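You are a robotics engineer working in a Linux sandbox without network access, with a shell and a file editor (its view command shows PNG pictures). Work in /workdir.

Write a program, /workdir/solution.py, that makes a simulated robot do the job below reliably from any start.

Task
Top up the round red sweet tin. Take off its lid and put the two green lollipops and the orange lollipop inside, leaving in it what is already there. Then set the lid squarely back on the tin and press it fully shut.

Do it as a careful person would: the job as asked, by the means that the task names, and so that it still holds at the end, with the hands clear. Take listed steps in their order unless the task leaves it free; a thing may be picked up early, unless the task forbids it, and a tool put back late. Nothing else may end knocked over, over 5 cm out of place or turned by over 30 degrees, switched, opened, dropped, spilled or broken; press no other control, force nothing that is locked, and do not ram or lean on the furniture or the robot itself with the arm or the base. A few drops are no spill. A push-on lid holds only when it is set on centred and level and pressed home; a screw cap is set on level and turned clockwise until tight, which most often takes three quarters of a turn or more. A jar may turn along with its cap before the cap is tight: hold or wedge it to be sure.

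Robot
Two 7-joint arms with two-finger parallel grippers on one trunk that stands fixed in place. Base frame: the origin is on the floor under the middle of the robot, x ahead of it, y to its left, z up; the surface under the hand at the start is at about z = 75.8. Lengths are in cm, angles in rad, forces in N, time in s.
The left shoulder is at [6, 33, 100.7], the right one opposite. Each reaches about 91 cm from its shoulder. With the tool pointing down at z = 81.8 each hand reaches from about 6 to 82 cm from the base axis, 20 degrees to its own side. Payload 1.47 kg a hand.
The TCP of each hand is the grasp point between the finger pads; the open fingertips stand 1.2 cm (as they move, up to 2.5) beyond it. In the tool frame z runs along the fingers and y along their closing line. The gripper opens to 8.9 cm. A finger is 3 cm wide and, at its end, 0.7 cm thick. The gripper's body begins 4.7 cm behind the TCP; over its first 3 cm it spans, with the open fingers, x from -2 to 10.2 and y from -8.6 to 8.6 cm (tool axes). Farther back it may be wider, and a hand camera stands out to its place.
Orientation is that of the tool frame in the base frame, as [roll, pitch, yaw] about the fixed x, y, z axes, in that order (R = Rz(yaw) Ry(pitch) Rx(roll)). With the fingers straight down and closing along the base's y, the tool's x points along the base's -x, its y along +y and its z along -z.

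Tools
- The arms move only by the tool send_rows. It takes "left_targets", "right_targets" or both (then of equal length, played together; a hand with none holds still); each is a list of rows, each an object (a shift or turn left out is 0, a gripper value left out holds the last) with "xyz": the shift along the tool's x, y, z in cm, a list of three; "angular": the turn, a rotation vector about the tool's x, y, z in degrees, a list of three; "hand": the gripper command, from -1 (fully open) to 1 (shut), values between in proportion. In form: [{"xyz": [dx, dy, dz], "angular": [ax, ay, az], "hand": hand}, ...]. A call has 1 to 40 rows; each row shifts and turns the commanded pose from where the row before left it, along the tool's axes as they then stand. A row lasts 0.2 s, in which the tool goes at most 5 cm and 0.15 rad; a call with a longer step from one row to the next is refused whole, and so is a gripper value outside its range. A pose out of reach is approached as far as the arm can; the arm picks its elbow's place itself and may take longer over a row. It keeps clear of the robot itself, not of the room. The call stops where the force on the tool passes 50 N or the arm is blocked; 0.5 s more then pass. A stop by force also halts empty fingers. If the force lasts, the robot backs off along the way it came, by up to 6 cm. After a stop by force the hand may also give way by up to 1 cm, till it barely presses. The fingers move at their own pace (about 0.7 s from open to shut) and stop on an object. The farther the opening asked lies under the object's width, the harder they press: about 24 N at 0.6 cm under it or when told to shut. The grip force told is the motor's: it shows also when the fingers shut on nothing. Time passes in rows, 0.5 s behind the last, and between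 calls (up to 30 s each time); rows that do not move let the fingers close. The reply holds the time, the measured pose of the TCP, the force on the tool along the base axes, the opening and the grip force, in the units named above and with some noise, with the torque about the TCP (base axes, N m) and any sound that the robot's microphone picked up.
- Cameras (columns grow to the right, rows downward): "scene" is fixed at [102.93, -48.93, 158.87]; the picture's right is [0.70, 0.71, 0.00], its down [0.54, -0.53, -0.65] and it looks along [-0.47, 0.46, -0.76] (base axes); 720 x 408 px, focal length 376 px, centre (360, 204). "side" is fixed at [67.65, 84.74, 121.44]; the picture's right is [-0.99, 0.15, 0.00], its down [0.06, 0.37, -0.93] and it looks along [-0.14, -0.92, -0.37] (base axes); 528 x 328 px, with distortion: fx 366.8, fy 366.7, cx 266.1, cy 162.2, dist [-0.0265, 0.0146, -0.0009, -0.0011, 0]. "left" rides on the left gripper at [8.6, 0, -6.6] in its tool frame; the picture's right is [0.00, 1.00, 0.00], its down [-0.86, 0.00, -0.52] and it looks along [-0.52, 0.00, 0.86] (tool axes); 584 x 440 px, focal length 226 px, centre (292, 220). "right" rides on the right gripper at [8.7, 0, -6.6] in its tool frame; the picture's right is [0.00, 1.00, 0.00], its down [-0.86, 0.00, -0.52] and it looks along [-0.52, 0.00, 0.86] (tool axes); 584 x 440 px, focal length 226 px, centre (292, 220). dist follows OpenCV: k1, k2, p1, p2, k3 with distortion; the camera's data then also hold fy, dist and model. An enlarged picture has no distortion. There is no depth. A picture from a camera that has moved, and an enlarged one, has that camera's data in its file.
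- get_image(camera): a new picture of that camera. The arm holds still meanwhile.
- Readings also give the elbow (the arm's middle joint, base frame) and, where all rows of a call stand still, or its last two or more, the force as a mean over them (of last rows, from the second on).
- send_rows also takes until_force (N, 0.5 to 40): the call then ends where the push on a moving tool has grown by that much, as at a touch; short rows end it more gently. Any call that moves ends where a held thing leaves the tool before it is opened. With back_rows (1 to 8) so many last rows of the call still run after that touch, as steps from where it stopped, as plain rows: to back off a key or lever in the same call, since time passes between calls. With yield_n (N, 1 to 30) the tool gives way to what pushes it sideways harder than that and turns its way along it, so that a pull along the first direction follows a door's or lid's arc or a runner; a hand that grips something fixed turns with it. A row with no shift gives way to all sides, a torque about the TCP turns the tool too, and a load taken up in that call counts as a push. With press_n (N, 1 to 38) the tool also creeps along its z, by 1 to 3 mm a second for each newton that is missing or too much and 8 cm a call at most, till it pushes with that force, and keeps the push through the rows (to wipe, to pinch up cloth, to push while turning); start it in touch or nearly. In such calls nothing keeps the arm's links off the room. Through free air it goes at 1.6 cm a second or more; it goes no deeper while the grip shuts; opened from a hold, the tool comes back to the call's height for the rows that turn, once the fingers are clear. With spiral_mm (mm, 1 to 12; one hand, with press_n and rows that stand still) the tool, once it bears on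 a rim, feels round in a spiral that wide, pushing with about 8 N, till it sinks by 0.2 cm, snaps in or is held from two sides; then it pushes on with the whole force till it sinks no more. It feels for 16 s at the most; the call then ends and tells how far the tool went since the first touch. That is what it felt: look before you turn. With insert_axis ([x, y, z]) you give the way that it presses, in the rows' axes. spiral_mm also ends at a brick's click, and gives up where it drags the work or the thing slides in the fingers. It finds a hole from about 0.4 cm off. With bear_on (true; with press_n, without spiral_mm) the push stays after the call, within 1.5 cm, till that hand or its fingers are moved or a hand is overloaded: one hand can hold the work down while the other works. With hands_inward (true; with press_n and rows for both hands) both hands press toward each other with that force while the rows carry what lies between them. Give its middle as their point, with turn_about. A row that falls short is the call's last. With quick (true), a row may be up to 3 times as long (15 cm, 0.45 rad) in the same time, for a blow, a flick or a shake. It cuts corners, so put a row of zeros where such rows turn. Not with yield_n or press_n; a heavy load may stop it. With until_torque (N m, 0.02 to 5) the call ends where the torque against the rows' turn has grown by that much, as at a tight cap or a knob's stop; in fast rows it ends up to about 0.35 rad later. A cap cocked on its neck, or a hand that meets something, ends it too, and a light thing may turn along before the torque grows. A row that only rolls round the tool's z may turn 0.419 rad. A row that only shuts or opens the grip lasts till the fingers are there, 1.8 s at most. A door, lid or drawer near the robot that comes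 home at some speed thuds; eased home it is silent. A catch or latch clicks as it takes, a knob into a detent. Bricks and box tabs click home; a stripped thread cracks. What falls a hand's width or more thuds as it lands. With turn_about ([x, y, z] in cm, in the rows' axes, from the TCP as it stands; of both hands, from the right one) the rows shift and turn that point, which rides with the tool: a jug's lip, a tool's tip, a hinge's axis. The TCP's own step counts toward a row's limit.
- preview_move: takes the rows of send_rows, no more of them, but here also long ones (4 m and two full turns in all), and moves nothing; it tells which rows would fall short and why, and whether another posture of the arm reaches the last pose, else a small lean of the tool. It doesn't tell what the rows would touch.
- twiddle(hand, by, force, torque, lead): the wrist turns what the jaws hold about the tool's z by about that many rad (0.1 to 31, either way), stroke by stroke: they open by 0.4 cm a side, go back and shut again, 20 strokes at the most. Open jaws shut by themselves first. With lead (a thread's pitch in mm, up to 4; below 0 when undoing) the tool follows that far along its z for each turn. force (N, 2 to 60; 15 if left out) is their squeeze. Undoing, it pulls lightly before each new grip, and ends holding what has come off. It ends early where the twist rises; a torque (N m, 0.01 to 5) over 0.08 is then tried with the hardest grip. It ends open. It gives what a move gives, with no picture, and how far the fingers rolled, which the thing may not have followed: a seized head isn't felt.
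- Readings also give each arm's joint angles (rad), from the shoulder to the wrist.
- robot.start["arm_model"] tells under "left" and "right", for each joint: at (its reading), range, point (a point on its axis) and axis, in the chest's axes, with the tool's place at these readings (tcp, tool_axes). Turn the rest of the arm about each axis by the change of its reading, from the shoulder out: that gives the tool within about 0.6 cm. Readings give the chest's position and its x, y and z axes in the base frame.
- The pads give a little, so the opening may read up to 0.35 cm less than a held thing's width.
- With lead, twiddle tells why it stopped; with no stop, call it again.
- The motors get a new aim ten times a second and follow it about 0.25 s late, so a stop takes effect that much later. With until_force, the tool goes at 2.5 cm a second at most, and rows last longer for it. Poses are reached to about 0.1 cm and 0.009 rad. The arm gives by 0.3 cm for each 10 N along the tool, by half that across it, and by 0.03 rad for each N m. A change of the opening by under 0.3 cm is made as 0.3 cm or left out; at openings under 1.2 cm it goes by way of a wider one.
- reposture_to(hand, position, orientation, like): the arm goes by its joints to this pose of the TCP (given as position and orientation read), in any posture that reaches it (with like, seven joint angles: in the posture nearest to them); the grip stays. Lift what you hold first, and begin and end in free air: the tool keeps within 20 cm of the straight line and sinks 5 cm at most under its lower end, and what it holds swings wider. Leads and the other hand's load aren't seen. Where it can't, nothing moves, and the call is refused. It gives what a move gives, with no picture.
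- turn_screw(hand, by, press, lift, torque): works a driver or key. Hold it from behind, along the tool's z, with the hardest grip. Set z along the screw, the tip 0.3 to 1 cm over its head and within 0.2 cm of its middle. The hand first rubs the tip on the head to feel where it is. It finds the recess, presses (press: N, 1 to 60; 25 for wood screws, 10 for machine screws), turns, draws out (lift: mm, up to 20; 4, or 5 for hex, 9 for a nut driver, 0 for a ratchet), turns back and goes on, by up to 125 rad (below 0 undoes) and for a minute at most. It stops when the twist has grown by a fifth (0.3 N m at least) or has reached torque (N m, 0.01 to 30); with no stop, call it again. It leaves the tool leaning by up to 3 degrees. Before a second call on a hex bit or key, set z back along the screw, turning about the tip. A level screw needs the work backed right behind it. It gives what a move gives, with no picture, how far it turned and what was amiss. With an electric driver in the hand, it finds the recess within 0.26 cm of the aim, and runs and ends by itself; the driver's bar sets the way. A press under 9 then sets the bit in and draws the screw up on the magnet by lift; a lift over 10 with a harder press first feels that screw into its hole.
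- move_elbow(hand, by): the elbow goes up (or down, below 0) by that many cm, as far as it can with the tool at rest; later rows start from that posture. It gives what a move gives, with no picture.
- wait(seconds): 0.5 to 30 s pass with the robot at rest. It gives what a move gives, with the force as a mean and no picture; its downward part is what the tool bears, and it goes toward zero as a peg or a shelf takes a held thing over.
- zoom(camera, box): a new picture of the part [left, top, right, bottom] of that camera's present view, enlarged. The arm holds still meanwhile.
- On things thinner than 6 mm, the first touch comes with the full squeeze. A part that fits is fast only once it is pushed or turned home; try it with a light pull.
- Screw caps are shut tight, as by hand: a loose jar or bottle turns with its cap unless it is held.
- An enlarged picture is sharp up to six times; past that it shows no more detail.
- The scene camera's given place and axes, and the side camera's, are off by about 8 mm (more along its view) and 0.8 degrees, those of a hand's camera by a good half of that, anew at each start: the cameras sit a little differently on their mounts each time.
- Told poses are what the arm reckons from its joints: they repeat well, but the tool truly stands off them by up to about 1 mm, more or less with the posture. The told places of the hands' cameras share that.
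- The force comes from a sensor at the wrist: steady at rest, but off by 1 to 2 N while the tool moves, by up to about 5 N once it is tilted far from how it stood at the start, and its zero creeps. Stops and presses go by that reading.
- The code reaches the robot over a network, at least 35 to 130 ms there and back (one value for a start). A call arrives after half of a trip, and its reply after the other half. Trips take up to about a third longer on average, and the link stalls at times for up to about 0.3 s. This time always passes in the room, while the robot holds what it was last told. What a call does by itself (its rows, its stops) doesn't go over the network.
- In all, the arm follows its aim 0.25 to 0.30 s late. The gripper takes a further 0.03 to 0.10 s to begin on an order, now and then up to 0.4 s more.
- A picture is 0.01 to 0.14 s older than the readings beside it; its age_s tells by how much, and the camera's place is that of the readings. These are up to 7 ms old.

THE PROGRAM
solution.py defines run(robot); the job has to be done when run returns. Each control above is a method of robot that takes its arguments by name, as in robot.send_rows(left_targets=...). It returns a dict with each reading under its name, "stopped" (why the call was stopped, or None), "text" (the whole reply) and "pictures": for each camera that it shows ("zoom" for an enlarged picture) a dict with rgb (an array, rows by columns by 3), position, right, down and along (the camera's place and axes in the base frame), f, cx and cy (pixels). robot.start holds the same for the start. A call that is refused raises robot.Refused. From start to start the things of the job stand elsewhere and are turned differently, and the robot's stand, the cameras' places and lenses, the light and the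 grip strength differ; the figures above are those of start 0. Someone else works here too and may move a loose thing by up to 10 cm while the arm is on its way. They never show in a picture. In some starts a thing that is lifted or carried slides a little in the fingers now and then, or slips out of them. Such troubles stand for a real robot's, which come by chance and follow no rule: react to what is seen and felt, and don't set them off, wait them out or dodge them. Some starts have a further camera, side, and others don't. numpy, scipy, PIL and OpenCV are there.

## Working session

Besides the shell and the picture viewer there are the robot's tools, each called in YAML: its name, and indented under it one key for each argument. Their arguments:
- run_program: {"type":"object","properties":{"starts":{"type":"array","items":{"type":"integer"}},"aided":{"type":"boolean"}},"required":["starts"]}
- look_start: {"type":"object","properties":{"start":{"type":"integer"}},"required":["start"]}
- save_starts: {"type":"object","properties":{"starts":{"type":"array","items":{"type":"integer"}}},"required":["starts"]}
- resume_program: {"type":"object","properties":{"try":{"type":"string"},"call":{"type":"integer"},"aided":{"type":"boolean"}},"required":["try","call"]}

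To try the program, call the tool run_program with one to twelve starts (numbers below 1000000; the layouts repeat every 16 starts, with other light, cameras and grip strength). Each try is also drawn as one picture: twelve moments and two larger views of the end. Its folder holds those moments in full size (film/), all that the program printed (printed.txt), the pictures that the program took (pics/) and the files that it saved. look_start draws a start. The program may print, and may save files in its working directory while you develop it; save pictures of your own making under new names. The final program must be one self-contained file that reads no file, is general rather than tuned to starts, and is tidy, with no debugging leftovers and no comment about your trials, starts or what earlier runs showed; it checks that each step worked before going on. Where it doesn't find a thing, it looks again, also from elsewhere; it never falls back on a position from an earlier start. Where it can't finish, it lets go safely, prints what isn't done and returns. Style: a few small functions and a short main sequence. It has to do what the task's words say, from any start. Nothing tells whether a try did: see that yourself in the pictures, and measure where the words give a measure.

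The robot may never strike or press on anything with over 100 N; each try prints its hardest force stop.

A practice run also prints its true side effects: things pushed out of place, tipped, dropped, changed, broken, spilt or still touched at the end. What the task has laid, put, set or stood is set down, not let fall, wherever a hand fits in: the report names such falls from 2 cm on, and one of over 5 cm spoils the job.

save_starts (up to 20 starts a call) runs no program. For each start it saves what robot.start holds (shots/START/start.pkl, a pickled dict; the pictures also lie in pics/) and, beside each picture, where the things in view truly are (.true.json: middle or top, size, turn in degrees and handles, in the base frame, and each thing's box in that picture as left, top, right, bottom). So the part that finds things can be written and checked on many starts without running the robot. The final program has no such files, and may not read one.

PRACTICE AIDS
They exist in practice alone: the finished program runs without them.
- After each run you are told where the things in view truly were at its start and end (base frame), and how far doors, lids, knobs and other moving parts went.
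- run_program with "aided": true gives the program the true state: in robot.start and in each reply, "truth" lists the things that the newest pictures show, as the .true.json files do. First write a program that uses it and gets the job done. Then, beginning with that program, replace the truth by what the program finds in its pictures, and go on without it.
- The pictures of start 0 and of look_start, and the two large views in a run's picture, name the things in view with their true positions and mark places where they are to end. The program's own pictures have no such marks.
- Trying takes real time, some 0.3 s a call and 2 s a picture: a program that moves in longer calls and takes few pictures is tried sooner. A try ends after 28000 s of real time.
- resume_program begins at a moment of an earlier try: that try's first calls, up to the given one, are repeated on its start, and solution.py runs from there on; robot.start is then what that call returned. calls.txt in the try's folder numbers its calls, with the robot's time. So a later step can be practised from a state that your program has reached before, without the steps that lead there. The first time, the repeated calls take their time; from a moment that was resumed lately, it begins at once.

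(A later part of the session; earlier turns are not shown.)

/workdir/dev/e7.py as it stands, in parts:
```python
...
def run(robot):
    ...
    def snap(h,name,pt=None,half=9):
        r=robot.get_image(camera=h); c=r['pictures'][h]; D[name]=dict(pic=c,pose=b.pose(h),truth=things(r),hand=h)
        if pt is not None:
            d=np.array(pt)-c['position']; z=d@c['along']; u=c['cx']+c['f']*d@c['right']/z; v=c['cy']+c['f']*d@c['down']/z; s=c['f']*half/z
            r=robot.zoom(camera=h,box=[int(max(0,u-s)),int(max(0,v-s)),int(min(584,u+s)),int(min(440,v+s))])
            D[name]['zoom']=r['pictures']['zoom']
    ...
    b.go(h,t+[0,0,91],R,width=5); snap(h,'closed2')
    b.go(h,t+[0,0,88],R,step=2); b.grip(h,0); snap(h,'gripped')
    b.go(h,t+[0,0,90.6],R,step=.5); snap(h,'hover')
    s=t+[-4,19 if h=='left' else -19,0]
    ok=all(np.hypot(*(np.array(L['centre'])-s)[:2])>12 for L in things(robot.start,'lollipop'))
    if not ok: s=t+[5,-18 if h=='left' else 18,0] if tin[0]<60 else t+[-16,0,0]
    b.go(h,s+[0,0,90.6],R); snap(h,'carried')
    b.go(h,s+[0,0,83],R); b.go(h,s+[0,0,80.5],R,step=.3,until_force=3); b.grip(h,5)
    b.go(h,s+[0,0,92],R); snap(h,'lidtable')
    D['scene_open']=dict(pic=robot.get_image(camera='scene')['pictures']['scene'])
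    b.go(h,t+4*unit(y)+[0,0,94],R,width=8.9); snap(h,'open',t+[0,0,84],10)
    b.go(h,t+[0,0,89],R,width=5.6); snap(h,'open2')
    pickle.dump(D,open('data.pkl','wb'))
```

run_program:
  starts: [101,103,106,109]
  aided: true

```text
start 101: the program ran to its end; ended at 61 s after 50 calls; force stops 0; side effects: none; picture: runs/010_start101/film.png
truly, at the start (base frame, cm): sweet tin middle [58.0, 0.0, 80.0], turned -90.0 degrees; lollipop middle [45.8, 6.7, 76.4], turned -85.0 degrees; lollipop middle [68.8, 21.7, 76.4], turned -93.0 degrees; lollipop middle [63.5, -32.7, 76.4], turned -20.0 degrees; lid middle [58.0, 0.0, 84.8], turned -90.0 degrees
truly, at the end (base frame, cm): sweet tin middle [58.0, 0.0, 80.0], turned -90.0 degrees; lollipop middle [45.8, 6.7, 76.4], turned -85.0 degrees; tin top [58.0, 0.0, 76.4], turned -90.0 degrees; lollipop middle [68.8, 21.7, 76.4], turned -93.0 degrees; lollipop middle [63.5, -32.7, 76.4], turned -20.0 degrees; lollipop middle [58.1, 1.3, 80.0], turned 140.0 degrees; lollipop middle [58.2, -1.5, 79.2], turned -135.0 degrees; lollipop middle [57.8, 0.7, 78.4], turned 160.0 degrees; lollipop middle [57.8, -0.9, 77.6], turned -155.0 degrees; lollipop middle [57.6, 0.0, 76.8], turned -180.0 degrees; lid middle [54.1, -19.0, 78.2], turned -90.0 degrees; lollipop middle [96.3, -8.6, 77.6], turned 97.0 degrees; part-filled clear bag middle [99.0, -7.7, 78.2]

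start 103: the program ran to its end; ended at 62 s after 50 calls; force stops 0; side effects: none; picture: runs/010_start103/film.png
truly, at the start (base frame, cm): sweet tin middle [58.0, 5.0, 80.0], turned -90.0 degrees; lollipop middle [41.5, 15.4, 76.4], turned -176.0 degrees; lollipop middle [71.3, 28.1, 76.4], turned 156.0 degrees; lollipop middle [47.1, -23.4, 76.4], turned -48.0 degrees; lid middle [58.0, 5.0, 84.8], turned -90.0 degrees
truly, at the end (base frame, cm): sweet tin middle [58.0, 4.9, 80.0], turned -90.0 degrees; lollipop middle [41.5, 15.4, 76.4], turned -176.0 degrees; tin top [58.0, 4.9, 76.4], turned -90.0 degrees; lollipop middle [71.3, 28.1, 76.4], turned 156.0 degrees; lollipop middle [47.1, -23.4, 76.4], turned -48.0 degrees; lollipop middle [58.1, 6.2, 80.0], turned 140.0 degrees; lollipop middle [58.2, 3.5, 79.2], turned -135.0 degrees; lollipop middle [57.7, 5.6, 78.4], turned 160.0 degrees; lollipop middle [57.8, 4.0, 77.6], turned -155.0 degrees; lollipop middle [57.6, 4.9, 76.8], turned -180.0 degrees; lid middle [53.9, 23.9, 78.2], turned -91.0 degrees; lollipop gift pack middle [42.2, -65.8, 90.0], turned -5.0 degrees; lollipop gift pack middle [69.2, -61.0, 98.0], turned 10.0 degrees; lollipop gift pack middle [42.2, -65.5, 86.0], turned -180.0 degrees; lollipop gift pack middle [69.2, -61.5, 94.0], turned 178.0 degrees; lollipop gift pack middle [42.2, -65.1, 82.0], turned -10.0 degrees

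start 106: the program ran to its end; ended at 66 s after 50 calls; force stops 0; side effects: none; picture: runs/010_start106/film.png
truly, at the start (base frame, cm): sweet tin middle [63.0, -5.0, 80.0], turned -90.0 degrees; lollipop middle [63.9, 11.8, 76.4], turned 30.0 degrees; lollipop middle [79.4, 23.7, 76.4], turned -166.0 degrees; lollipop middle [49.1, -4.7, 76.4], turned -62.0 degrees; lollipop gift pack middle [47.2, -75.8, 90.0], turned -5.0 degrees; lollipop gift pack middle [47.2, -75.5, 86.0], turned 180.0 degrees; lollipop gift pack middle [47.2, -75.1, 82.0], turned -10.0 degrees; lollipop gift pack middle [47.2, -75.0, 78.0], turned 180.0 degrees; lollipop gift pack middle [74.2, -71.0, 98.0], turned 10.0 degrees; lollipop gift pack middle [74.2, -71.5, 94.0], turned 178.0 degrees; lollipop gift pack middle [74.2, -72.4, 90.0], turned 5.0 degrees; lollipop gift pack middle [74.2, -72.7, 86.0], turned -170.0 degrees; lollipop gift pack middle [73.4, -72.8, 82.0], turned 170.0 degrees; lollipop gift pack middle [72.8, -73.9, 78.0], turned 180.0 degrees
truly, at the end (base frame, cm): sweet tin middle [63.0, -5.1, 80.0], turned -90.0 degrees; lollipop middle [63.9, 11.8, 76.4], turned 30.0 degrees; tin top [63.0, -5.1, 76.4], turned -90.0 degrees; lollipop middle [79.4, 23.7, 76.4], turned -166.0 degrees; lollipop middle [49.1, -4.7, 76.4], turned -62.0 degrees; lollipop middle [63.1, -3.7, 80.0], turned 140.0 degrees; lollipop middle [63.3, -6.5, 79.2], turned -135.0 degrees; lollipop middle [62.8, -4.3, 78.4], turned 160.0 degrees; lollipop middle [62.8, -5.9, 77.6], turned -155.0 degrees; lollipop middle [62.7, -5.0, 76.8], turned -180.0 degrees; lid middle [59.0, -24.1, 78.2], turned -90.0 degrees; wrapper scrap middle [100.0, 3.4, 76.0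], its own corners [[99.3, 4.4, 76.0], [99.5, 2.2, 76.0], [100.6, 2.3, 76.0], [100.5, 4.5, 76.0]], 100% lying open; lollipop middle [101.3, -13.7, 77.6], turned 97.0 degrees; part-filled clear bag middle [104.0, -12.7, 78.2]

start 109: the program ran to its end; ended at 62 s after 50 calls; force stops 0; side effects: none; picture: runs/010_start109/film.png
truly, at the start (base frame, cm): sweet tin middle [63.0, -5.0, 80.0], turned -90.0 degrees; lollipop middle [75.5, 29.3, 76.4], turned 42.0 degrees; lollipop middle [80.4, 15.4, 76.4], turned 108.0 degrees; lollipop middle [48.5, -38.6, 76.4], turned 45.0 degrees; lid middle [63.0, -5.0, 84.8], turned -90.0 degrees
truly, at the end (base frame, cm): sweet tin middle [63.0, -5.0, 80.0], turned -90.0 degrees; lollipop middle [75.5, 29.3, 76.4], turned 42.0 degrees; tin top [63.0, -5.0, 76.4], turned -90.0 degrees; lollipop middle [80.4, 15.4, 76.4], turned 108.0 degrees; lollipop middle [48.5, -38.6, 76.4], turned 45.0 degrees; lollipop middle [63.1, -3.7, 80.0], turned 140.0 degrees; lollipop middle [63.3, -6.5, 79.2], turned -135.0 degrees; lollipop middle [62.8, -4.3, 78.4], turned 160.0 degrees; lollipop middle [62.8, -5.9, 77.6], turned -155.0 degrees; lollipop middle [62.7, -5.0, 76.8], turned -180.0 degrees; lid middle [59.1, -24.0, 78.2], turned -90.0 degrees; wrapper scrap middle [100.0, 3.4, 76.0], its own corners [[99.3, 4.4, 76.0], [99.5, 2.2, 76.0], [100.6, 2.3, 76.0], [100.5, 4.5, 76.0]], 100% lying open; lollipop middle [101.3, -13.6, 77.6], turned 97.0 degrees; part-filled clear bag middle [104.0, -12.7, 78.2]
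```

```bash
cd /workdir; cat > dev/v1.py <<'EOF'
import pickle,sys,cv2,numpy as np
D=pickle.load(open('runs/010_start106/data.pkl','rb'))
ims=[]
for k in ['calleft0','calleft1','calright2','lol0','lol0z','closed','closed2','hover','carried','lidtable','openz','open2']:
    z=k.endswith('z'); im=D[k.rstrip('z')]['zoom' if z else 'pic']['rgb'].copy()
    im=cv2.resize(im,(438,330),interpolation=cv2.INTER_AREA); cv2.putText(im,k,(3,14),0,.5,(255,255,0),1); ims.append(im)
cv2.imwrite('dev/m.png',np.vstack([np.hstack(ims[i:i+4]) for i in range(0,12,4)])[...,::-1])
print({k:v for k,v in D['open']['zoom'].items() if k!='rgb'},D['open']['zoom']['rgb'].shape)
EOF
python3 dev/v1.py
```

```text
{'position': array([ 67.23,  -2.97, 100.48]), 'right': array([ 0.439 , -0.8986,  0.0015]), 'down': array([-0.767 , -0.3738,  0.5214]), 'along': array([-0.468 , -0.23  , -0.8534]), 'f': 363.6, 'cx': 294.4, 'cy': 322.3, 'age_s': 0.038} (440, 584, 3)
```

View /workdir/dev/m.png

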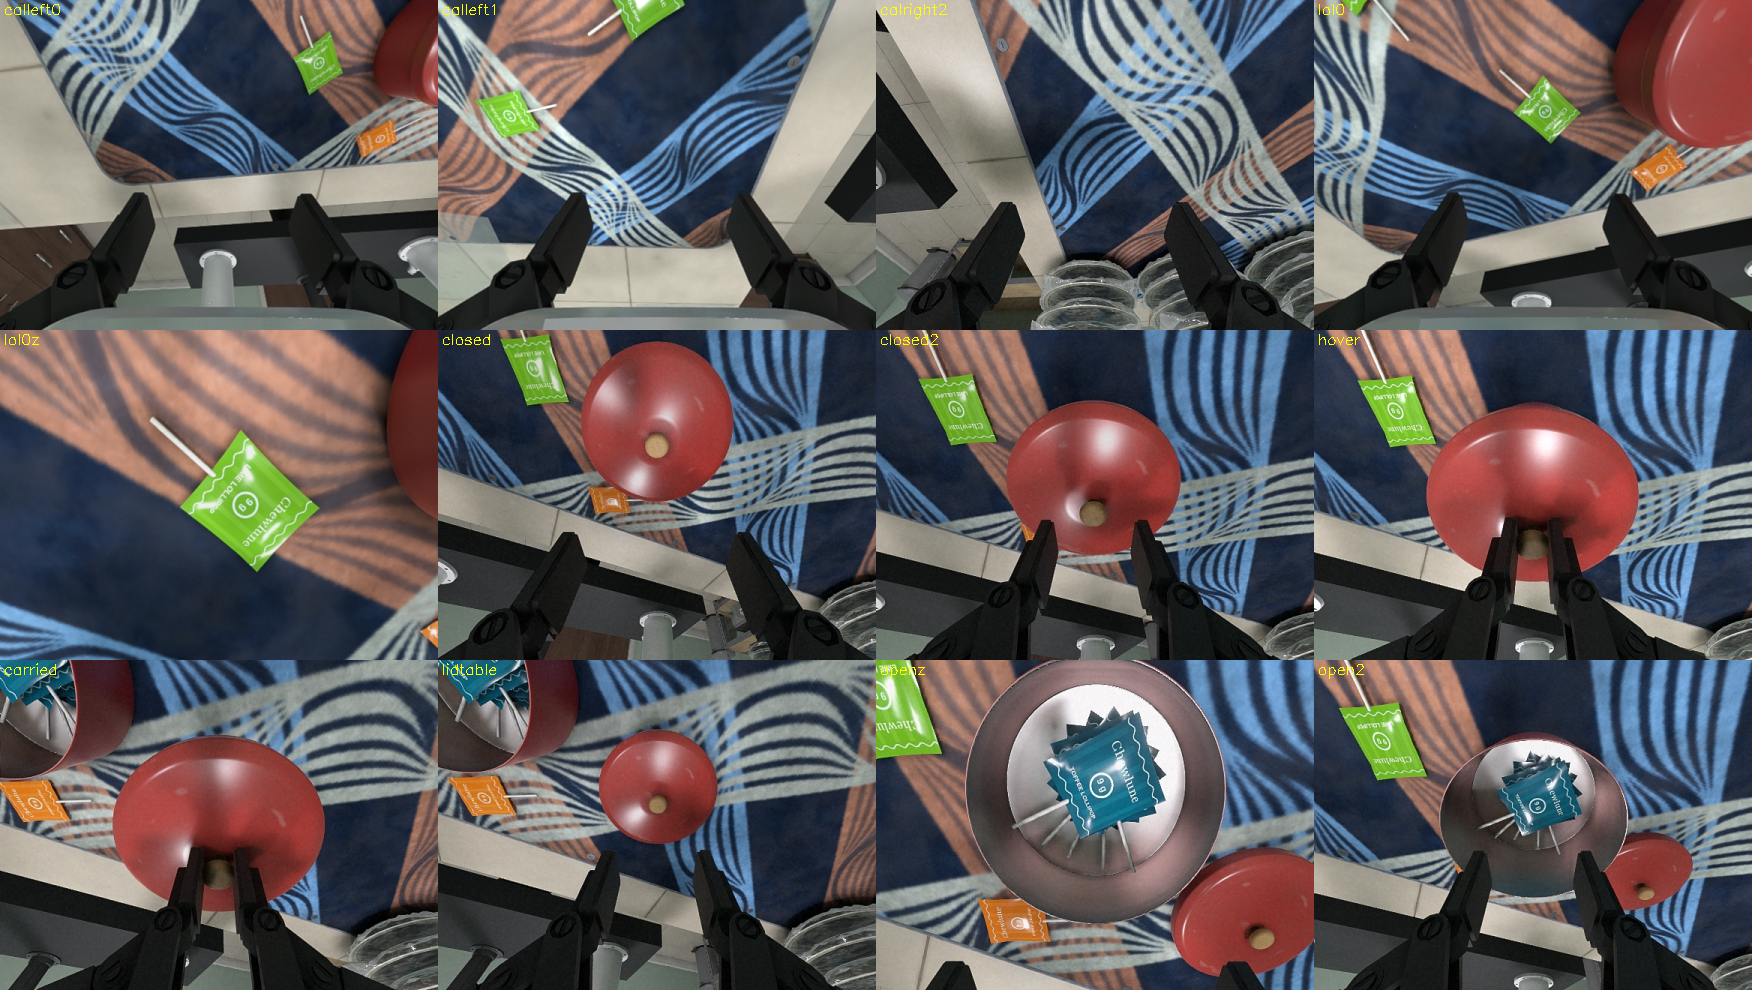

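```bash
cd /workdir; cat > dev/vis.py <<'EOF'
import numpy as np, cv2
from scipy.spatial.transform import Rotation
class View:
    def __init__(self, picture, mount=np.zeros(6)):
        axes = np.array([picture["right"], picture["down"], picture["along"]], float).T
        self.picture = picture
        self.rgb = np.ascontiguousarray(picture["rgb"])
        self.origin = np.asarray(picture["position"]) + axes @ mount[:3]
        self.axes = axes @ Rotation.from_rotvec(mount[3:]).as_matrix()
        self.focal = np.array([picture["f"], picture.get("fy", picture["f"])])
        self.middle = np.array([picture["cx"], picture["cy"]]) - 0.5
    def project(self, points):
        local = (points - self.origin) @ self.axes
        flat = local[..., :2] / np.maximum(local[..., 2:], 1e-3)
        return flat * self.focal + self.middle
    def on_level(self, pixels, z):
        flat = (pixels - self.middle) / self.focal
        rays = np.concatenate([flat, np.ones_like(flat[..., :1])], -1) @ self.axes.T
        return self.origin + rays * (z - self.origin[2]) / rays[..., 2:]
    def sample(self, pixels):
        pixels = np.clip(pixels, -10, 5000).astype(np.float32)
        return cv2.remap(self.rgb, pixels[..., 0], pixels[..., 1], cv2.INTER_LINEAR)
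    def top(self, centre, half, z, cell):
        steps = np.arange(-half, half+cell/2, cell)
        x, y = np.meshgrid(centre[0] + steps, centre[1] + steps)
        grid = np.stack([x, y, np.full_like(x, z)], -1)
        return self.sample(self.project(grid)), grid
EOF
cat > dev/c1.py <<'EOF'
import sys; sys.path.insert(0,'dev')
from vis import *
import pickle,json,glob,os
import matplotlib; matplotlib.use('Agg'); import matplotlib.pyplot as plt
P={k:[] for k in ['green','orange','lid','knob','bg']}
for d in sorted(glob.glob('shots/*')):
    S=pickle.load(open(d+'/start.pkl','rb'))
    T=json.load(open(d+'/pics/000_scene.true.json'))['things']
    tin=np.array([t for t in T if t['name']=='sweet tin'][0]['centre'])
    L=sorted([t for t in T if t['name']=='lollipop' and t['centre'][0]<85],key=lambda t:t['centre'][1])
    if any('dist' in S['pictures'][c] for c in ('scene','left','right')) or 'side' not in S['pictures']: print(d,{c:list(p) for c,p in S['pictures'].items()})
    for cam in ['scene','left','right']:
        v=View(S['pictures'][cam])
        for i,t in enumerate(L):
            a=np.radians(t['yaw']); h=np.array(t['centre'][:2])-2.2*np.array([np.cos(a),np.sin(a)])
            im,g=v.top(h,1.8,76.6,0.2); P['orange' if i==0 else 'green'].append(cv2.cvtColor(im,cv2.COLOR_RGB2HSV).reshape(-1,3))
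        im,g=v.top(tin,4,85,0.4); P['lid'].append(cv2.cvtColor(im,cv2.COLOR_RGB2HSV).reshape(-1,3))
        im,g=v.top(tin+[0,0,0],45,76,0.7); m=(np.hypot(*(g-tin)[...,:2].T).T>18)&(g[...,0]<tin[0]+25)&(g[...,0]>tin[0]-25)
        for t in L: m&=np.hypot(*(g-t['centre'])[...,:2].T).T>9
        P['bg'].append(cv2.cvtColor(im,cv2.COLOR_RGB2HSV)[m])
H={}
for k in ['green','orange','lid','bg']:
    A=np.vstack(P[k]); A=A[A[:,2]>50]; H[k]=np.histogram2d((A[:,0].astype(int)+20)%180-20,A[:,1],bins=[np.arange(-20,71),np.arange(0,257,4)])[0]
f,ax=plt.subplots(1,4,figsize=(14,4))
for a,k in zip(ax,H): a.imshow(np.log1p(H[k].T),origin='lower',extent=[-20,70,0,256],aspect='auto'); a.set_title(k); a.grid(alpha=.3)
plt.tight_layout(); plt.savefig('dev/m.png',dpi=90)
EOF
python3 dev/c1.py
```

```text
Traceback (most recent call last):
  File "/workdir/dev/c1.py", line 4, in <module>
    import matplotlib; matplotlib.use('Agg'); import matplotlib.pyplot as plt
    ^^^^^^^^^^^^^^^^^
ModuleNotFoundError: No module named 'matplotlib'
```

View /workdir/dev/m.png

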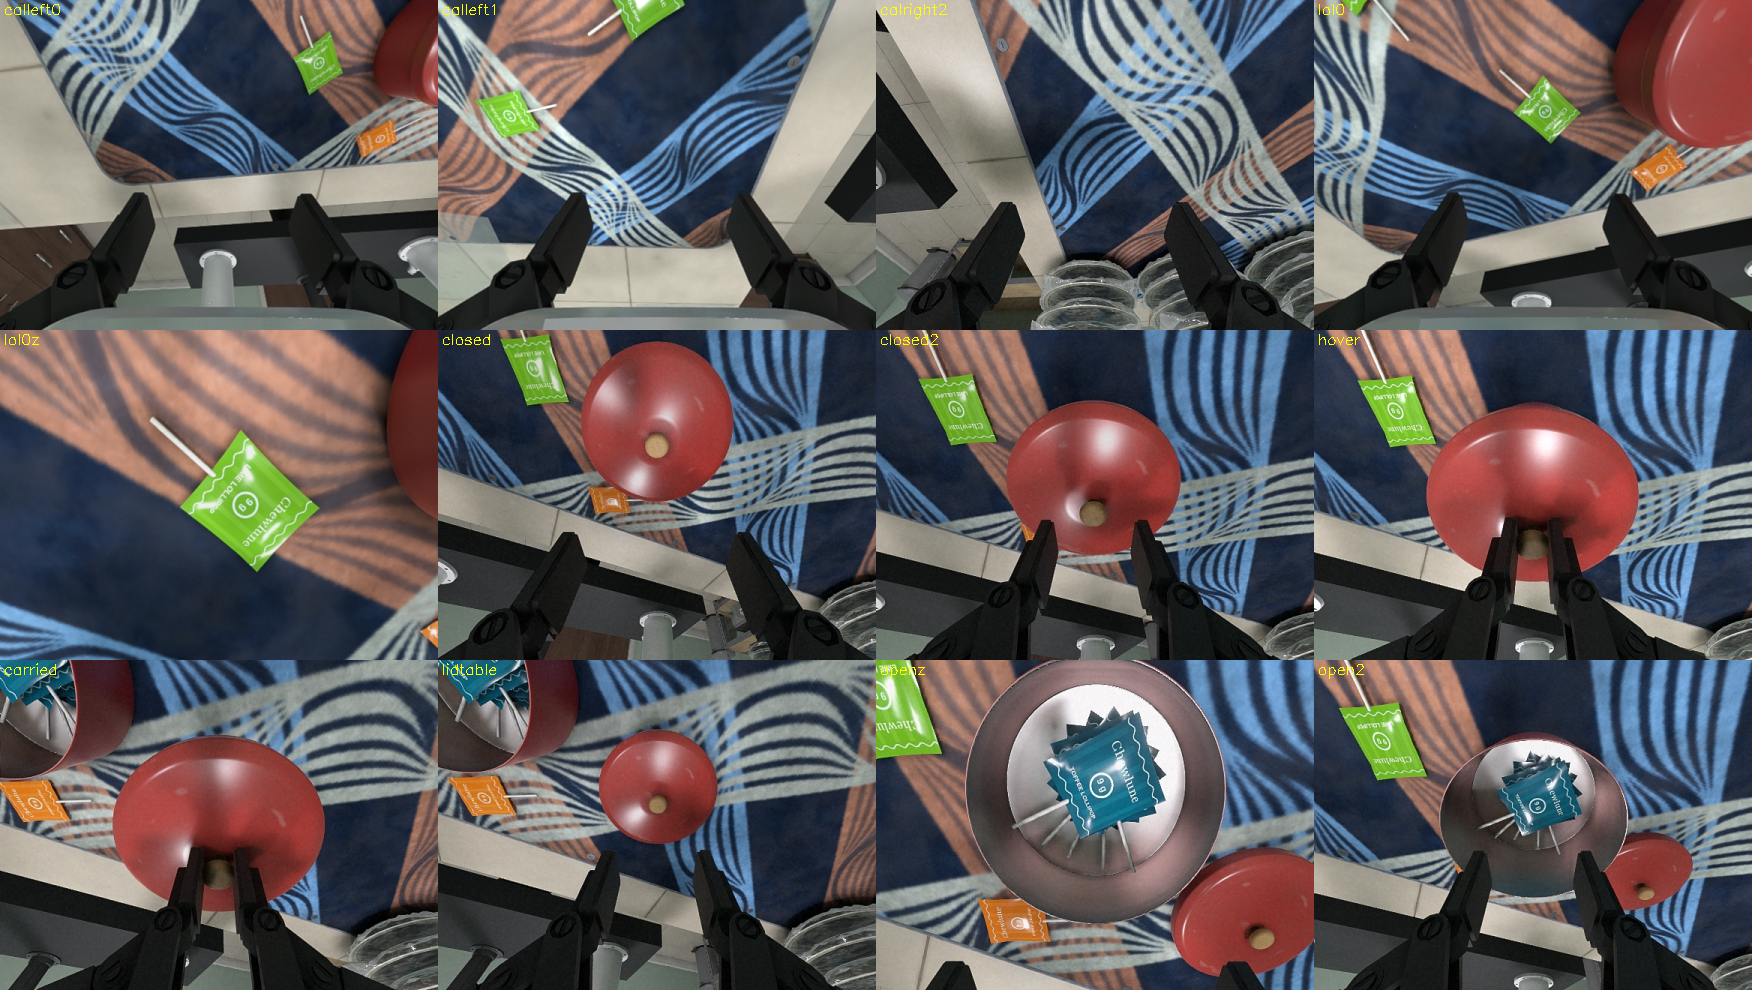

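```bash
cd /workdir; rm dev/m.png; sed -i '/matplotlib/d; /plt\./d; /^for a,k in zip/d' dev/c1.py; cat >> dev/c1.py <<'EOF'
out=[]
for k in H:
    im=np.log1p(H[k].T)[::-1]; im=cv2.applyColorMap((im/im.max()*255).astype(np.uint8),cv2.COLORMAP_JET); im=cv2.resize(im,(360,256),interpolation=0)
    for h in range(-10,70,10): cv2.line(im,((h+20)*4,0),((h+20)*4,256),(255,255,255),1); cv2.putText(im,str(h),((h+20)*4+2,250),0,.35,(255,255,255))
    for s in (50,100,150,200): cv2.line(im,(0,256-s),(360,256-s),(255,255,255),1); cv2.putText(im,str(s),(0,254-s),0,.35,(255,255,255))
    cv2.putText(im,k,(300,14),0,.5,(255,255,255)); out.append(im)
cv2.imwrite('dev/h.png',np.hstack(out))
EOF
python3 dev/c1.py
```

```text
(no output)
```

View /workdir/dev/h.png

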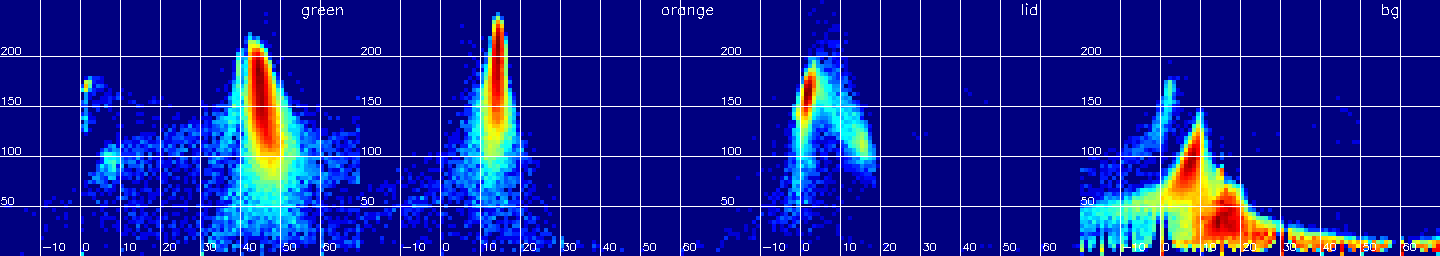

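```bash
cd /workdir; cat >> dev/vis.py <<'EOF'

from itertools import combinations
from scipy.optimize import least_squares
TABLE=76.0
def mount_error(pictures, centre):
    """How the hand camera sits off its told place: makes the table's pattern agree in all pictures."""
    sift, found = cv2.SIFT_create(1500), []
    for picture in pictures:
        view = View(picture)
        image, grid = view.top(centre, 25, TABLE, 0.1)
        keys, marks = sift.detectAndCompute(cv2.cvtColor(image, cv2.COLOR_RGB2GRAY), None)
        places = np.array([[0.1 * key.pt[0], 0.1 * key.pt[1], 0] for key in keys]) + grid[0, 0]
        found.append((places, view.project(places), marks))
    pairs = []
    for i, j in combinations(range(len(pictures)), 2):
        matches = cv2.BFMatcher(crossCheck=True).match(found[i][2], found[j][2])
        a, b = np.array([(m.queryIdx, m.trainIdx) for m in matches]).T
        near = np.linalg.norm(found[i][0][a] - found[j][0][b], axis=1) < 2.5
        pairs.append((i, j, found[i][1][a[near]], found[j][1][b[near]]))

    def misfit(mount):
        views = [View(picture, mount) for picture in pictures]
        gaps = [views[i].on_level(a, TABLE) - views[j].on_level(b, TABLE) for i, j, a, b in pairs]
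        return np.concatenate([np.vstack(gaps)[:, :2].ravel(), mount * [0.1, 0.1, 0.1, 5, 5, 5]])

    mount = np.zeros(6)
    for scale in (0.3, 0.05):
        mount = least_squares(misfit, mount, loss="cauchy", f_scale=scale).x
    m=misfit(mount); print([len(p[2]) for p in pairs], 'inl', np.mean(abs(m)<0.15).round(2), 'med', np.median(abs(m)).round(3), mount[:3].round(2), np.degrees(mount[3:]).round(2))
    return mount

def paint(rgb, colour):
    hue, sat, value = cv2.split(cv2.cvtColor(rgb, cv2.COLOR_RGB2HSV))
    first, last, least = COLOURS[colour]
    return ((hue.astype(int) - first) % 180 <= last - first) & (sat >= least) & (value >= 35)
COLOURS={'green':(35,58,80),'orange':(12,19,125),'red':(-5,4,125),'teal':(88,102,110)}

def ring_points(rings):
    turn = np.linspace(0, 2*np.pi, 180, endpoint=False)
    return np.vstack([np.stack([r*np.cos(turn), r*np.sin(turn), z+0*turn], 1) for r, z in rings])

def edge_points(view, points, normals, span):
    steps = np.arange(-span-1, span+1.1, 0.5)
    strips = view.sample(points[:, None] + steps[:, None]*normals[:, None]).astype(float)
    slope = np.linalg.norm(strips[:, 4:] - strips[:, :-4], axis=2)
    steps = steps[2:-2]
    best = np.argmax(slope*np.exp(-0.5*(steps/span)**2), axis=1)
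    return points + steps[best, None]*normals

def fit_outline(view, rings, guess, slack, spans=(12,6,3)):
    body = ring_points(rings)
    turn = np.linspace(0, 2*np.pi, 90, endpoint=False)
    normals = np.stack([np.cos(turn), np.sin(turn)], 1)
    def outline(pose):
        pixels = view.project(Rotation.from_rotvec([*pose[3:], 0]).apply(body) + pose[:3])
        return pixels[np.argmax(pixels @ normals.T, axis=0)]
    pose = guess
    for span in spans:
        edges = edge_points(view, outline(pose), normals, span)
        def misfit(pose):
            return np.concatenate([np.sum((outline(pose)-edges)*normals, 1), (pose-guess)/slack])
        pose = least_squares(misfit, pose, loss='cauchy', f_scale=span/5, x_scale=[1,1,1,.1,.1], diff_step=None).x
    res=misfit(pose)[:90]
    return pose, np.mean(abs(res)<1), res
EOF
cat > dev/t1.py <<'EOF'
import sys; sys.path.insert(0,'dev')
from vis import *
import pickle,glob,time
np.set_printoptions(suppress=True,linewidth=200)
M={}
for f in sorted(glob.glob('runs/010*/data.pkl')):
    D=pickle.load(open(f,'rb')); print(f)
    for h,sg in (('left',1),('right',-1)):
        t=time.time()
        M[f,h]=mount_error([D[f'cal{h}{i}']['pic'] for i in range(3)],[58,sg*27])
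    print(time.time()-t)
    tin=[t for t in D['truth0'] if t['name']=='sweet tin'][0]['centre']
    for k in ['closed','closed2','gripped','hover','carried','lidtable','open','open2']:
        d=D[k]; name='sweet tin' if k.startswith('open') else 'lid'
        c=np.array([t for t in d['truth'] if t['name']==name][0]['centre'])+([0,0,4] if name!='lid' else [0,0,-2.2])
        rings=[(7.3,0)] if name!='lid' else [(7.6,0),(7.6,1.4),(7.3,1.8),(6.5,2.05)]
        out=[]
        for m in (np.zeros(6),M[f,d['hand']]):
            p,q,res=fit_outline(View(d['pic'],m),rings,np.r_[c,0,0],np.array([3,3,1,.05,.05]))
            out.append(f'{(p[:3]-c).round(2)} {np.degrees(p[3:]).round(1)} q{q:.2f}')
        print('  ',k,*out,sep=' | ')
pickle.dump(M,open('dev/M.pkl','wb'))
EOF
python3 dev/t1.py
```

```text
runs/010_start101/data.pkl
[232, 155, 223] inl 0.85 med 0.027 [ 0.14  0.28 -0.1 ] [-0.07 -0.05 -0.16]
[184, 161, 145] inl 0.89 med 0.015 [-0.17  0.02 -0.54] [0.64 0.2  0.34]
0.2572953701019287
   | closed | [-0.46 -0.37 -0.7 ] [0.2 1.1] q0.96 | [-0.08 -0.05 -0.28] [0.3 0.3] q0.94
   | closed2 | [-0.42 -0.35 -0.56] [-0.1  0.4] q0.80 | [-0.11 -0.03 -0.18] [ 0.2 -0.5] q0.79
   | gripped | [-0.35 -0.34 -0.48] [0.1 0.2] q0.80 | [-0.1  -0.02 -0.09] [ 0.3 -0.8] q0.81
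   | hover | [-0.43 -0.39 -0.53] [-0.1 -0.1] q0.79 | [-0.16 -0.07 -0.16] [-0.1 -0.8] q0.78
   | carried | [-0.36 -0.41 -0.55] [-0.1 -0.3] q0.86 | [-0.08 -0.08 -0.18] [-0.1 -0.8] q0.88
   | lidtable | [-0.59 -0.34 -0.74] [-1.   1.8] q0.96 | [-0.17 -0.   -0.33] [-0.6  0.8] q0.97
   | open | [-0.16 -0.25 -0.91] [-3.4  6. ] q0.76 | [ 0.28  0.06 -0.5 ] [-3.4  8. ] q0.78
   | open2 | [-0.39 -0.44 -0.75] [0.3 1.6] q0.83 | [-0.12 -0.1  -0.38] [0.4 0.8] q0.83
runs/010_start103/data.pkl
[152, 112, 168] inl 0.87 med 0.029 [-0.11  0.25  0.01] [ 0.25  0.09 -0.05]
[235, 180, 165] inl 0.9 med 0.027 [0.12 0.16 0.03] [-0.6   0.47  0.14]
0.26789379119873047
   | closed | [ 0.15 -0.02 -0.04] [-0.4 -0.1] q0.98 | [0.08 0.12 0.05] [-0.5 -0. ] q0.99
   | closed2 | [ 0.16 -0.03  0.01] [-0.  -0.3] q0.77 | [0.06 0.12 0.09] [-0.1 -0.8] q0.79
   | gripped | [ 0.21 -0.04  0.1 ] [ 0.1 -0.4] q0.74 | [0.1  0.12 0.19] [-0.  -0.6] q0.73
   | hover | [ 0.19 -0.13  0.12] [-2.8  0.4] q0.82 | [0.09 0.02 0.2 ] [-2.8  0.2] q0.82
   | carried | [ 0.15 -0.05  0.05] [-3.   0.2] q0.81 | [0.05 0.1  0.13] [-3.1  0. ] q0.84
   | lidtable | [0.12 0.04 0.02] [0.2 0.6] q0.94 | [0.05 0.16 0.11] [0.1 0.4] q0.94
   | open | [ 0.18 -0.03  0.01] [-1.  -0.6] q0.78 | [0.09 0.11 0.11] [-0.9 -0.8] q0.74
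   | open2 | [ 0.19 -0.07 -0.11] [0.  1.1] q0.62 | [ 0.08  0.12 -0.03] [-0.5  1.1] q0.63
runs/010_start106/data.pkl
[180, 124, 193] inl 0.9 med 0.017 [-0.24  0.61  0.34] [ 0.29  0.26 -0.46]
[258, 233, 159] inl 0.94 med 0.018 [0.14 0.06 0.89] [ 0.03 -0.31 -0.13]
0.24339628219604492
   | closed | [0.33 0.24 0.65] [-0.3  0.7] q0.89 | [-0.12 -0.   -0.08] [-0.2  0.7] q0.83
   | closed2 | [0.32 0.22 0.73] [-0.1  0. ] q0.88 | [-0.12 -0.04 -0.  ] [-0.1  0.2] q0.84
   | gripped | [0.32 0.21 0.76] [ 0.2 -0.6] q0.78 | [-0.12 -0.08  0.02] [ 0.2 -0.1] q0.76
   | hover | [0.35 0.29 0.83] [ 0.5 -0.5] q0.84 | [-0.08  0.01  0.09] [ 0.8 -0.5] q0.83
   | carried | [0.27 0.24 0.73] [-0.1 -0.7] q0.90 | [-0.16 -0.04 -0.  ] [ 0.2 -0.7] q0.91
   | lidtable | [0.3  0.21 0.62] [-0.6  0.5] q0.92 | [-0.15 -0.   -0.12] [-0.2  0.7] q0.93
   | open | [0.53 0.58 0.47] [-6.   3.3] q0.79 | [ 0.1   0.28 -0.28] [-4.9  3.7] q0.81
   | open2 | [0.35 0.3  0.56] [-0.2  0.4] q0.79 | [-0.08  0.02 -0.17] [0.2 0.6] q0.79
runs/010_start109/data.pkl
[242, 182, 275] inl 0.91 med 0.02 [ 0.19  0.11 -0.37] [-0.02 -0.22 -0.21]
[190, 144, 135] inl 0.93 med 0.015 [-0.12  0.   -0.46] [ 0.    0.38 -0.32]
0.23127245903015137
   | closed | [-0.23 -0.08 -0.58] [-0.1  0.6] q0.93 | [-0.03  0.05 -0.21] [-0.   0.8] q0.93
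   | closed2 | [-0.29 -0.12 -0.52] [-0.5  1.2] q0.73 | [-0.07 -0.01 -0.11] [ 0.2 -0.2] q0.71
   | gripped | [-0.33 -0.09 -0.45] [ 0.7 -0.8] q0.80 | [-0.14  0.03 -0.05] [ 0.4 -0.9] q0.78
   | hover | [-0.29 -0.06 -0.41] [ 0.6 -0.7] q0.79 | [-0.09  0.06 -0.01] [ 0.4 -1. ] q0.73
   | carried | [-0.33 -0.1  -0.45] [ 0.4 -0.9] q0.90 | [-0.12  0.02 -0.06] [ 0.3 -1. ] q0.90
   | lidtable | [-0.3  -0.06 -0.69] [-0.5  1. ] q0.93 | [-0.09  0.03 -0.31] [-0.4  0.9] q0.94
   | open | [-0.04  0.13 -0.83] [-4.7  4.4] q0.77 | [ 0.14  0.28 -0.43] [-5.2  4. ] q0.78
   | open2 | [-0.3  -0.16 -0.72] [0.5 0.7] q0.87 | [-0.09 -0.04 -0.33] [0.3 0.7] q0.84
```

```bash
cd /workdir; cat > dev/t2.py <<'EOF'
import sys; sys.path.insert(0,'dev')
from vis import *
import pickle,glob,time
np.set_printoptions(suppress=True,linewidth=200)
M=pickle.load(open('dev/M.pkl','rb'))
ims=[]
for f in sorted(glob.glob('runs/010*/data.pkl')):
    D=pickle.load(open(f,'rb')); print(f)
    for k,which in [('closed','pic'),('closed','zoom'),('open','pic'),('open','zoom'),('open2','pic')]:
        d=D[k]; name='sweet tin' if k.startswith('open') else 'lid'
        c=np.array([t for t in d['truth'] if t['name']==name][0]['centre'])+([0,0,4] if name!='lid' else [0,0,-2.2])
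        rings=[(7.3,0)] if name!='lid' else [(7.6,0),(7.6,1.4),(7.3,1.8),(6.5,2.05)]
        v=View(d[which],M[f,d['hand']])
        p,q,res=fit_outline(v,rings,np.r_[c,0,0],np.array([3,3,1,.0005,.0005]))
        print('  ',k,which,(p[:3]-c).round(2),round(q,2))
    for k,which,name,rings,dz in (('hover','pic','lid',[(7.6,0),(7.6,1.4),(7.3,1.8),(6.5,2.05)],-2.2),('open','zoom','sweet tin',[(7.3,0)],4)):
        d=D[k]; v=View(d[which],M[f,d['hand']]); c=np.array([t for t in d['truth'] if t['name']==name][0]['centre'])+[0,0,dz]
        p,q,res=fit_outline(v,rings,np.r_[c,0,0],np.array([3,3,1,.05,.05]) if name=='lid' else np.array([3,3,1,.0005,.0005]))
        turn=np.linspace(0,2*np.pi,360,endpoint=False); n=np.stack([np.cos(turn),np.sin(turn)],1)
        px=v.project(Rotation.from_rotvec([*p[3:],0]).apply(ring_points(rings))+p[:3]); o=px[np.argmax(px@n.T,0)]
        st=np.arange(-8,8.1,.25); im=v.sample(o[None]+st[:,None,None]*n[None]); im=cv2.resize(im,(1080,65)); im[32,::6]=(0,255,0); ims.append(im); ims.append(im[:3]*0)
cv2.imwrite('dev/m.png',np.vstack(ims)[...,::-1])
EOF
python3 dev/t2.py
```

```text
runs/010_start101/data.pkl
   closed pic [-0.08 -0.05 -0.26] 0.96
   closed zoom [-0.09 -0.05 -0.27] 0.96
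   open pic [ 0.01 -0.12 -0.22] 0.66
   open zoom [-0.   -0.07 -0.29] 0.61
   open2 pic [-0.14 -0.08 -0.36] 0.81
runs/010_start103/data.pkl
   closed pic [0.07 0.11 0.04] 0.99
   closed zoom [0.1  0.09 0.07] 0.97
   open pic [0.11 0.08 0.07] 0.72
   open zoom [0.11 0.08 0.01] 0.68
   open2 pic [-0.    0.08 -0.02] 0.7
runs/010_start106/data.pkl
   closed pic [-0.13 -0.   -0.07] 0.9
   closed zoom [-0.09 -0.01 -0.07] 0.87
   open pic [-0.01  0.01 -0.16] 0.67
   open zoom [-0.07  0.05 -0.24] 0.77
   open2 pic [-0.1   0.03 -0.17] 0.81
runs/010_start109/data.pkl
   closed pic [-0.03  0.05 -0.17] 0.96
   closed zoom [-0.04  0.05 -0.19] 0.97
   open pic [ 0.04  0.   -0.22] 0.74
   open zoom [ 0.02  0.01 -0.23] 0.68
   open2 pic [-0.11 -0.02 -0.32] 0.81
```

View /workdir/dev/m.png

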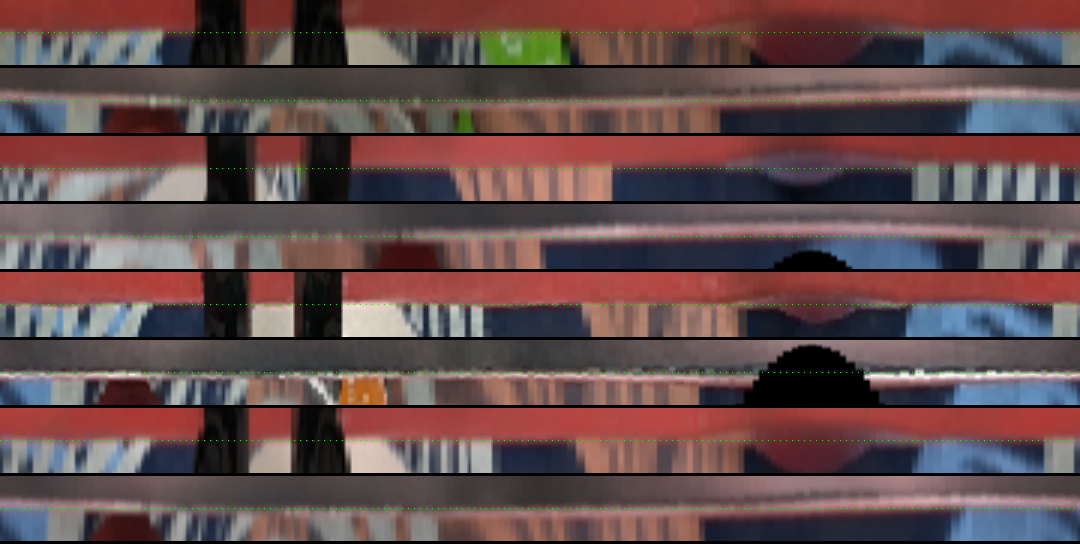

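```bash
cd /workdir; sed -e 's/Rotation.from_rotvec(mount\[3:\])/Rotation.from_rotvec(mount[3:6])/; s/picture.get("fy", picture\["f"\])\])/picture.get("fy", picture["f"])])*(1+mount[6])/; s/np.zeros(6)/np.zeros(7)/g; s/5, 5, 5\]/5, 5, 5, 1]/' -i dev/vis.py; sed -i 's/np.degrees(mount\[3:\]).round(2))/np.degrees(mount[3:6]).round(2), mount[6].round(4))/' dev/vis.py; sed -i 's/for m in (np.zeros(6),M\[f,d\[.hand.\]\]):/for m in (M[f,d["hand"]],):/; s/np.array(\[3,3,1,.05,.05\])/np.array([3,3,1,.05,.05] if name=="lid" else [3,3,1,1e-4,1e-4])/; s/\[.closed.,.closed2.,.gripped.,.hover.,.carried.,.lidtable.,.open.,.open2.\]/["closed","hover","lidtable","open","open2"]/' dev/t1.py; python3 dev/t1.py
```

```text
runs/010_start101/data.pkl
[232, 155, 223] inl 0.85 med 0.026 [ 0.13  0.3  -0.01] [-0.05 -0.02 -0.2 ] -0.003
[184, 161, 145] inl 0.89 med 0.015 [-0.16 -0.   -0.58] [0.62 0.13 0.46] 0.0016
0.23233246803283691
   | closed | [-0.06 -0.05 -0.29] [0.2 0.6] q0.93
   | hover | [-0.14 -0.05 -0.16] [-0.  -0.9] q0.78
   | lidtable | [-0.16  0.01 -0.32] [-0.3  0.5] q0.93
   | open | [ 0.03 -0.11 -0.21] [-0.  0.] q0.66
   | open2 | [-0.13 -0.07 -0.37] [-0.  0.] q0.83
runs/010_start103/data.pkl
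[152, 112, 168] inl 0.87 med 0.029 [-0.13  0.26  0.08] [ 0.27  0.13 -0.11] -0.0025
[235, 180, 165] inl 0.9 med 0.027 [ 0.13  0.15 -0.  ] [-0.61  0.42  0.23] 0.0015
0.22957897186279297
   | closed | [0.06 0.14 0.03] [-0.6 -0. ] q0.99
   | hover | [0.06 0.04 0.18] [-2.9  0.1] q0.83
   | lidtable | [0.04 0.17 0.1 ] [0.  0.3] q0.93
   | open | [0.1  0.1  0.05] [-0. -0.] q0.79
   | open2 | [-0.03  0.1  -0.05] [-0. -0.] q0.70
runs/010_start106/data.pkl
[180, 124, 193] inl 0.9 med 0.018 [-0.24  0.6   0.29] [ 0.28  0.25 -0.44] 0.0016
[258, 233, 159] inl 0.94 med 0.018 [0.14 0.06 0.9 ] [ 0.03 -0.3  -0.15] -0.0002
0.27964329719543457
   | closed | [-0.12 -0.   -0.08] [-0.2  0.6] q0.87
   | hover | [-0.08  0.01  0.09] [ 0.8 -0.6] q0.83
   | lidtable | [-0.14 -0.01 -0.1 ] [-0.2  0.6] q0.94
   | open | [-0.01  0.01 -0.16] [-0.  0.] q0.67
   | open2 | [-0.1   0.03 -0.17] [0. 0.] q0.80
runs/010_start109/data.pkl
[242, 182, 275] inl 0.91 med 0.019 [ 0.19  0.12 -0.29] [ 0.01 -0.22 -0.24] -0.0024
[190, 144, 135] inl 0.93 med 0.015 [-0.1  -0.02 -0.5 ] [-0.02  0.29 -0.16] 0.0024
0.22393345832824707
   | closed | [-0.    0.05 -0.22] [-0.3  0.3] q0.92
   | hover | [-0.07  0.08 -0.01] [ 0.4 -0.9] q0.72
   | lidtable | [-0.08  0.04 -0.28] [-0.2  0.5] q0.94
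   | open | [ 0.06 -0.01 -0.22] [-0.  0.] q0.73
   | open2 | [-0.09 -0.01 -0.31] [0. 0.] q0.82
```

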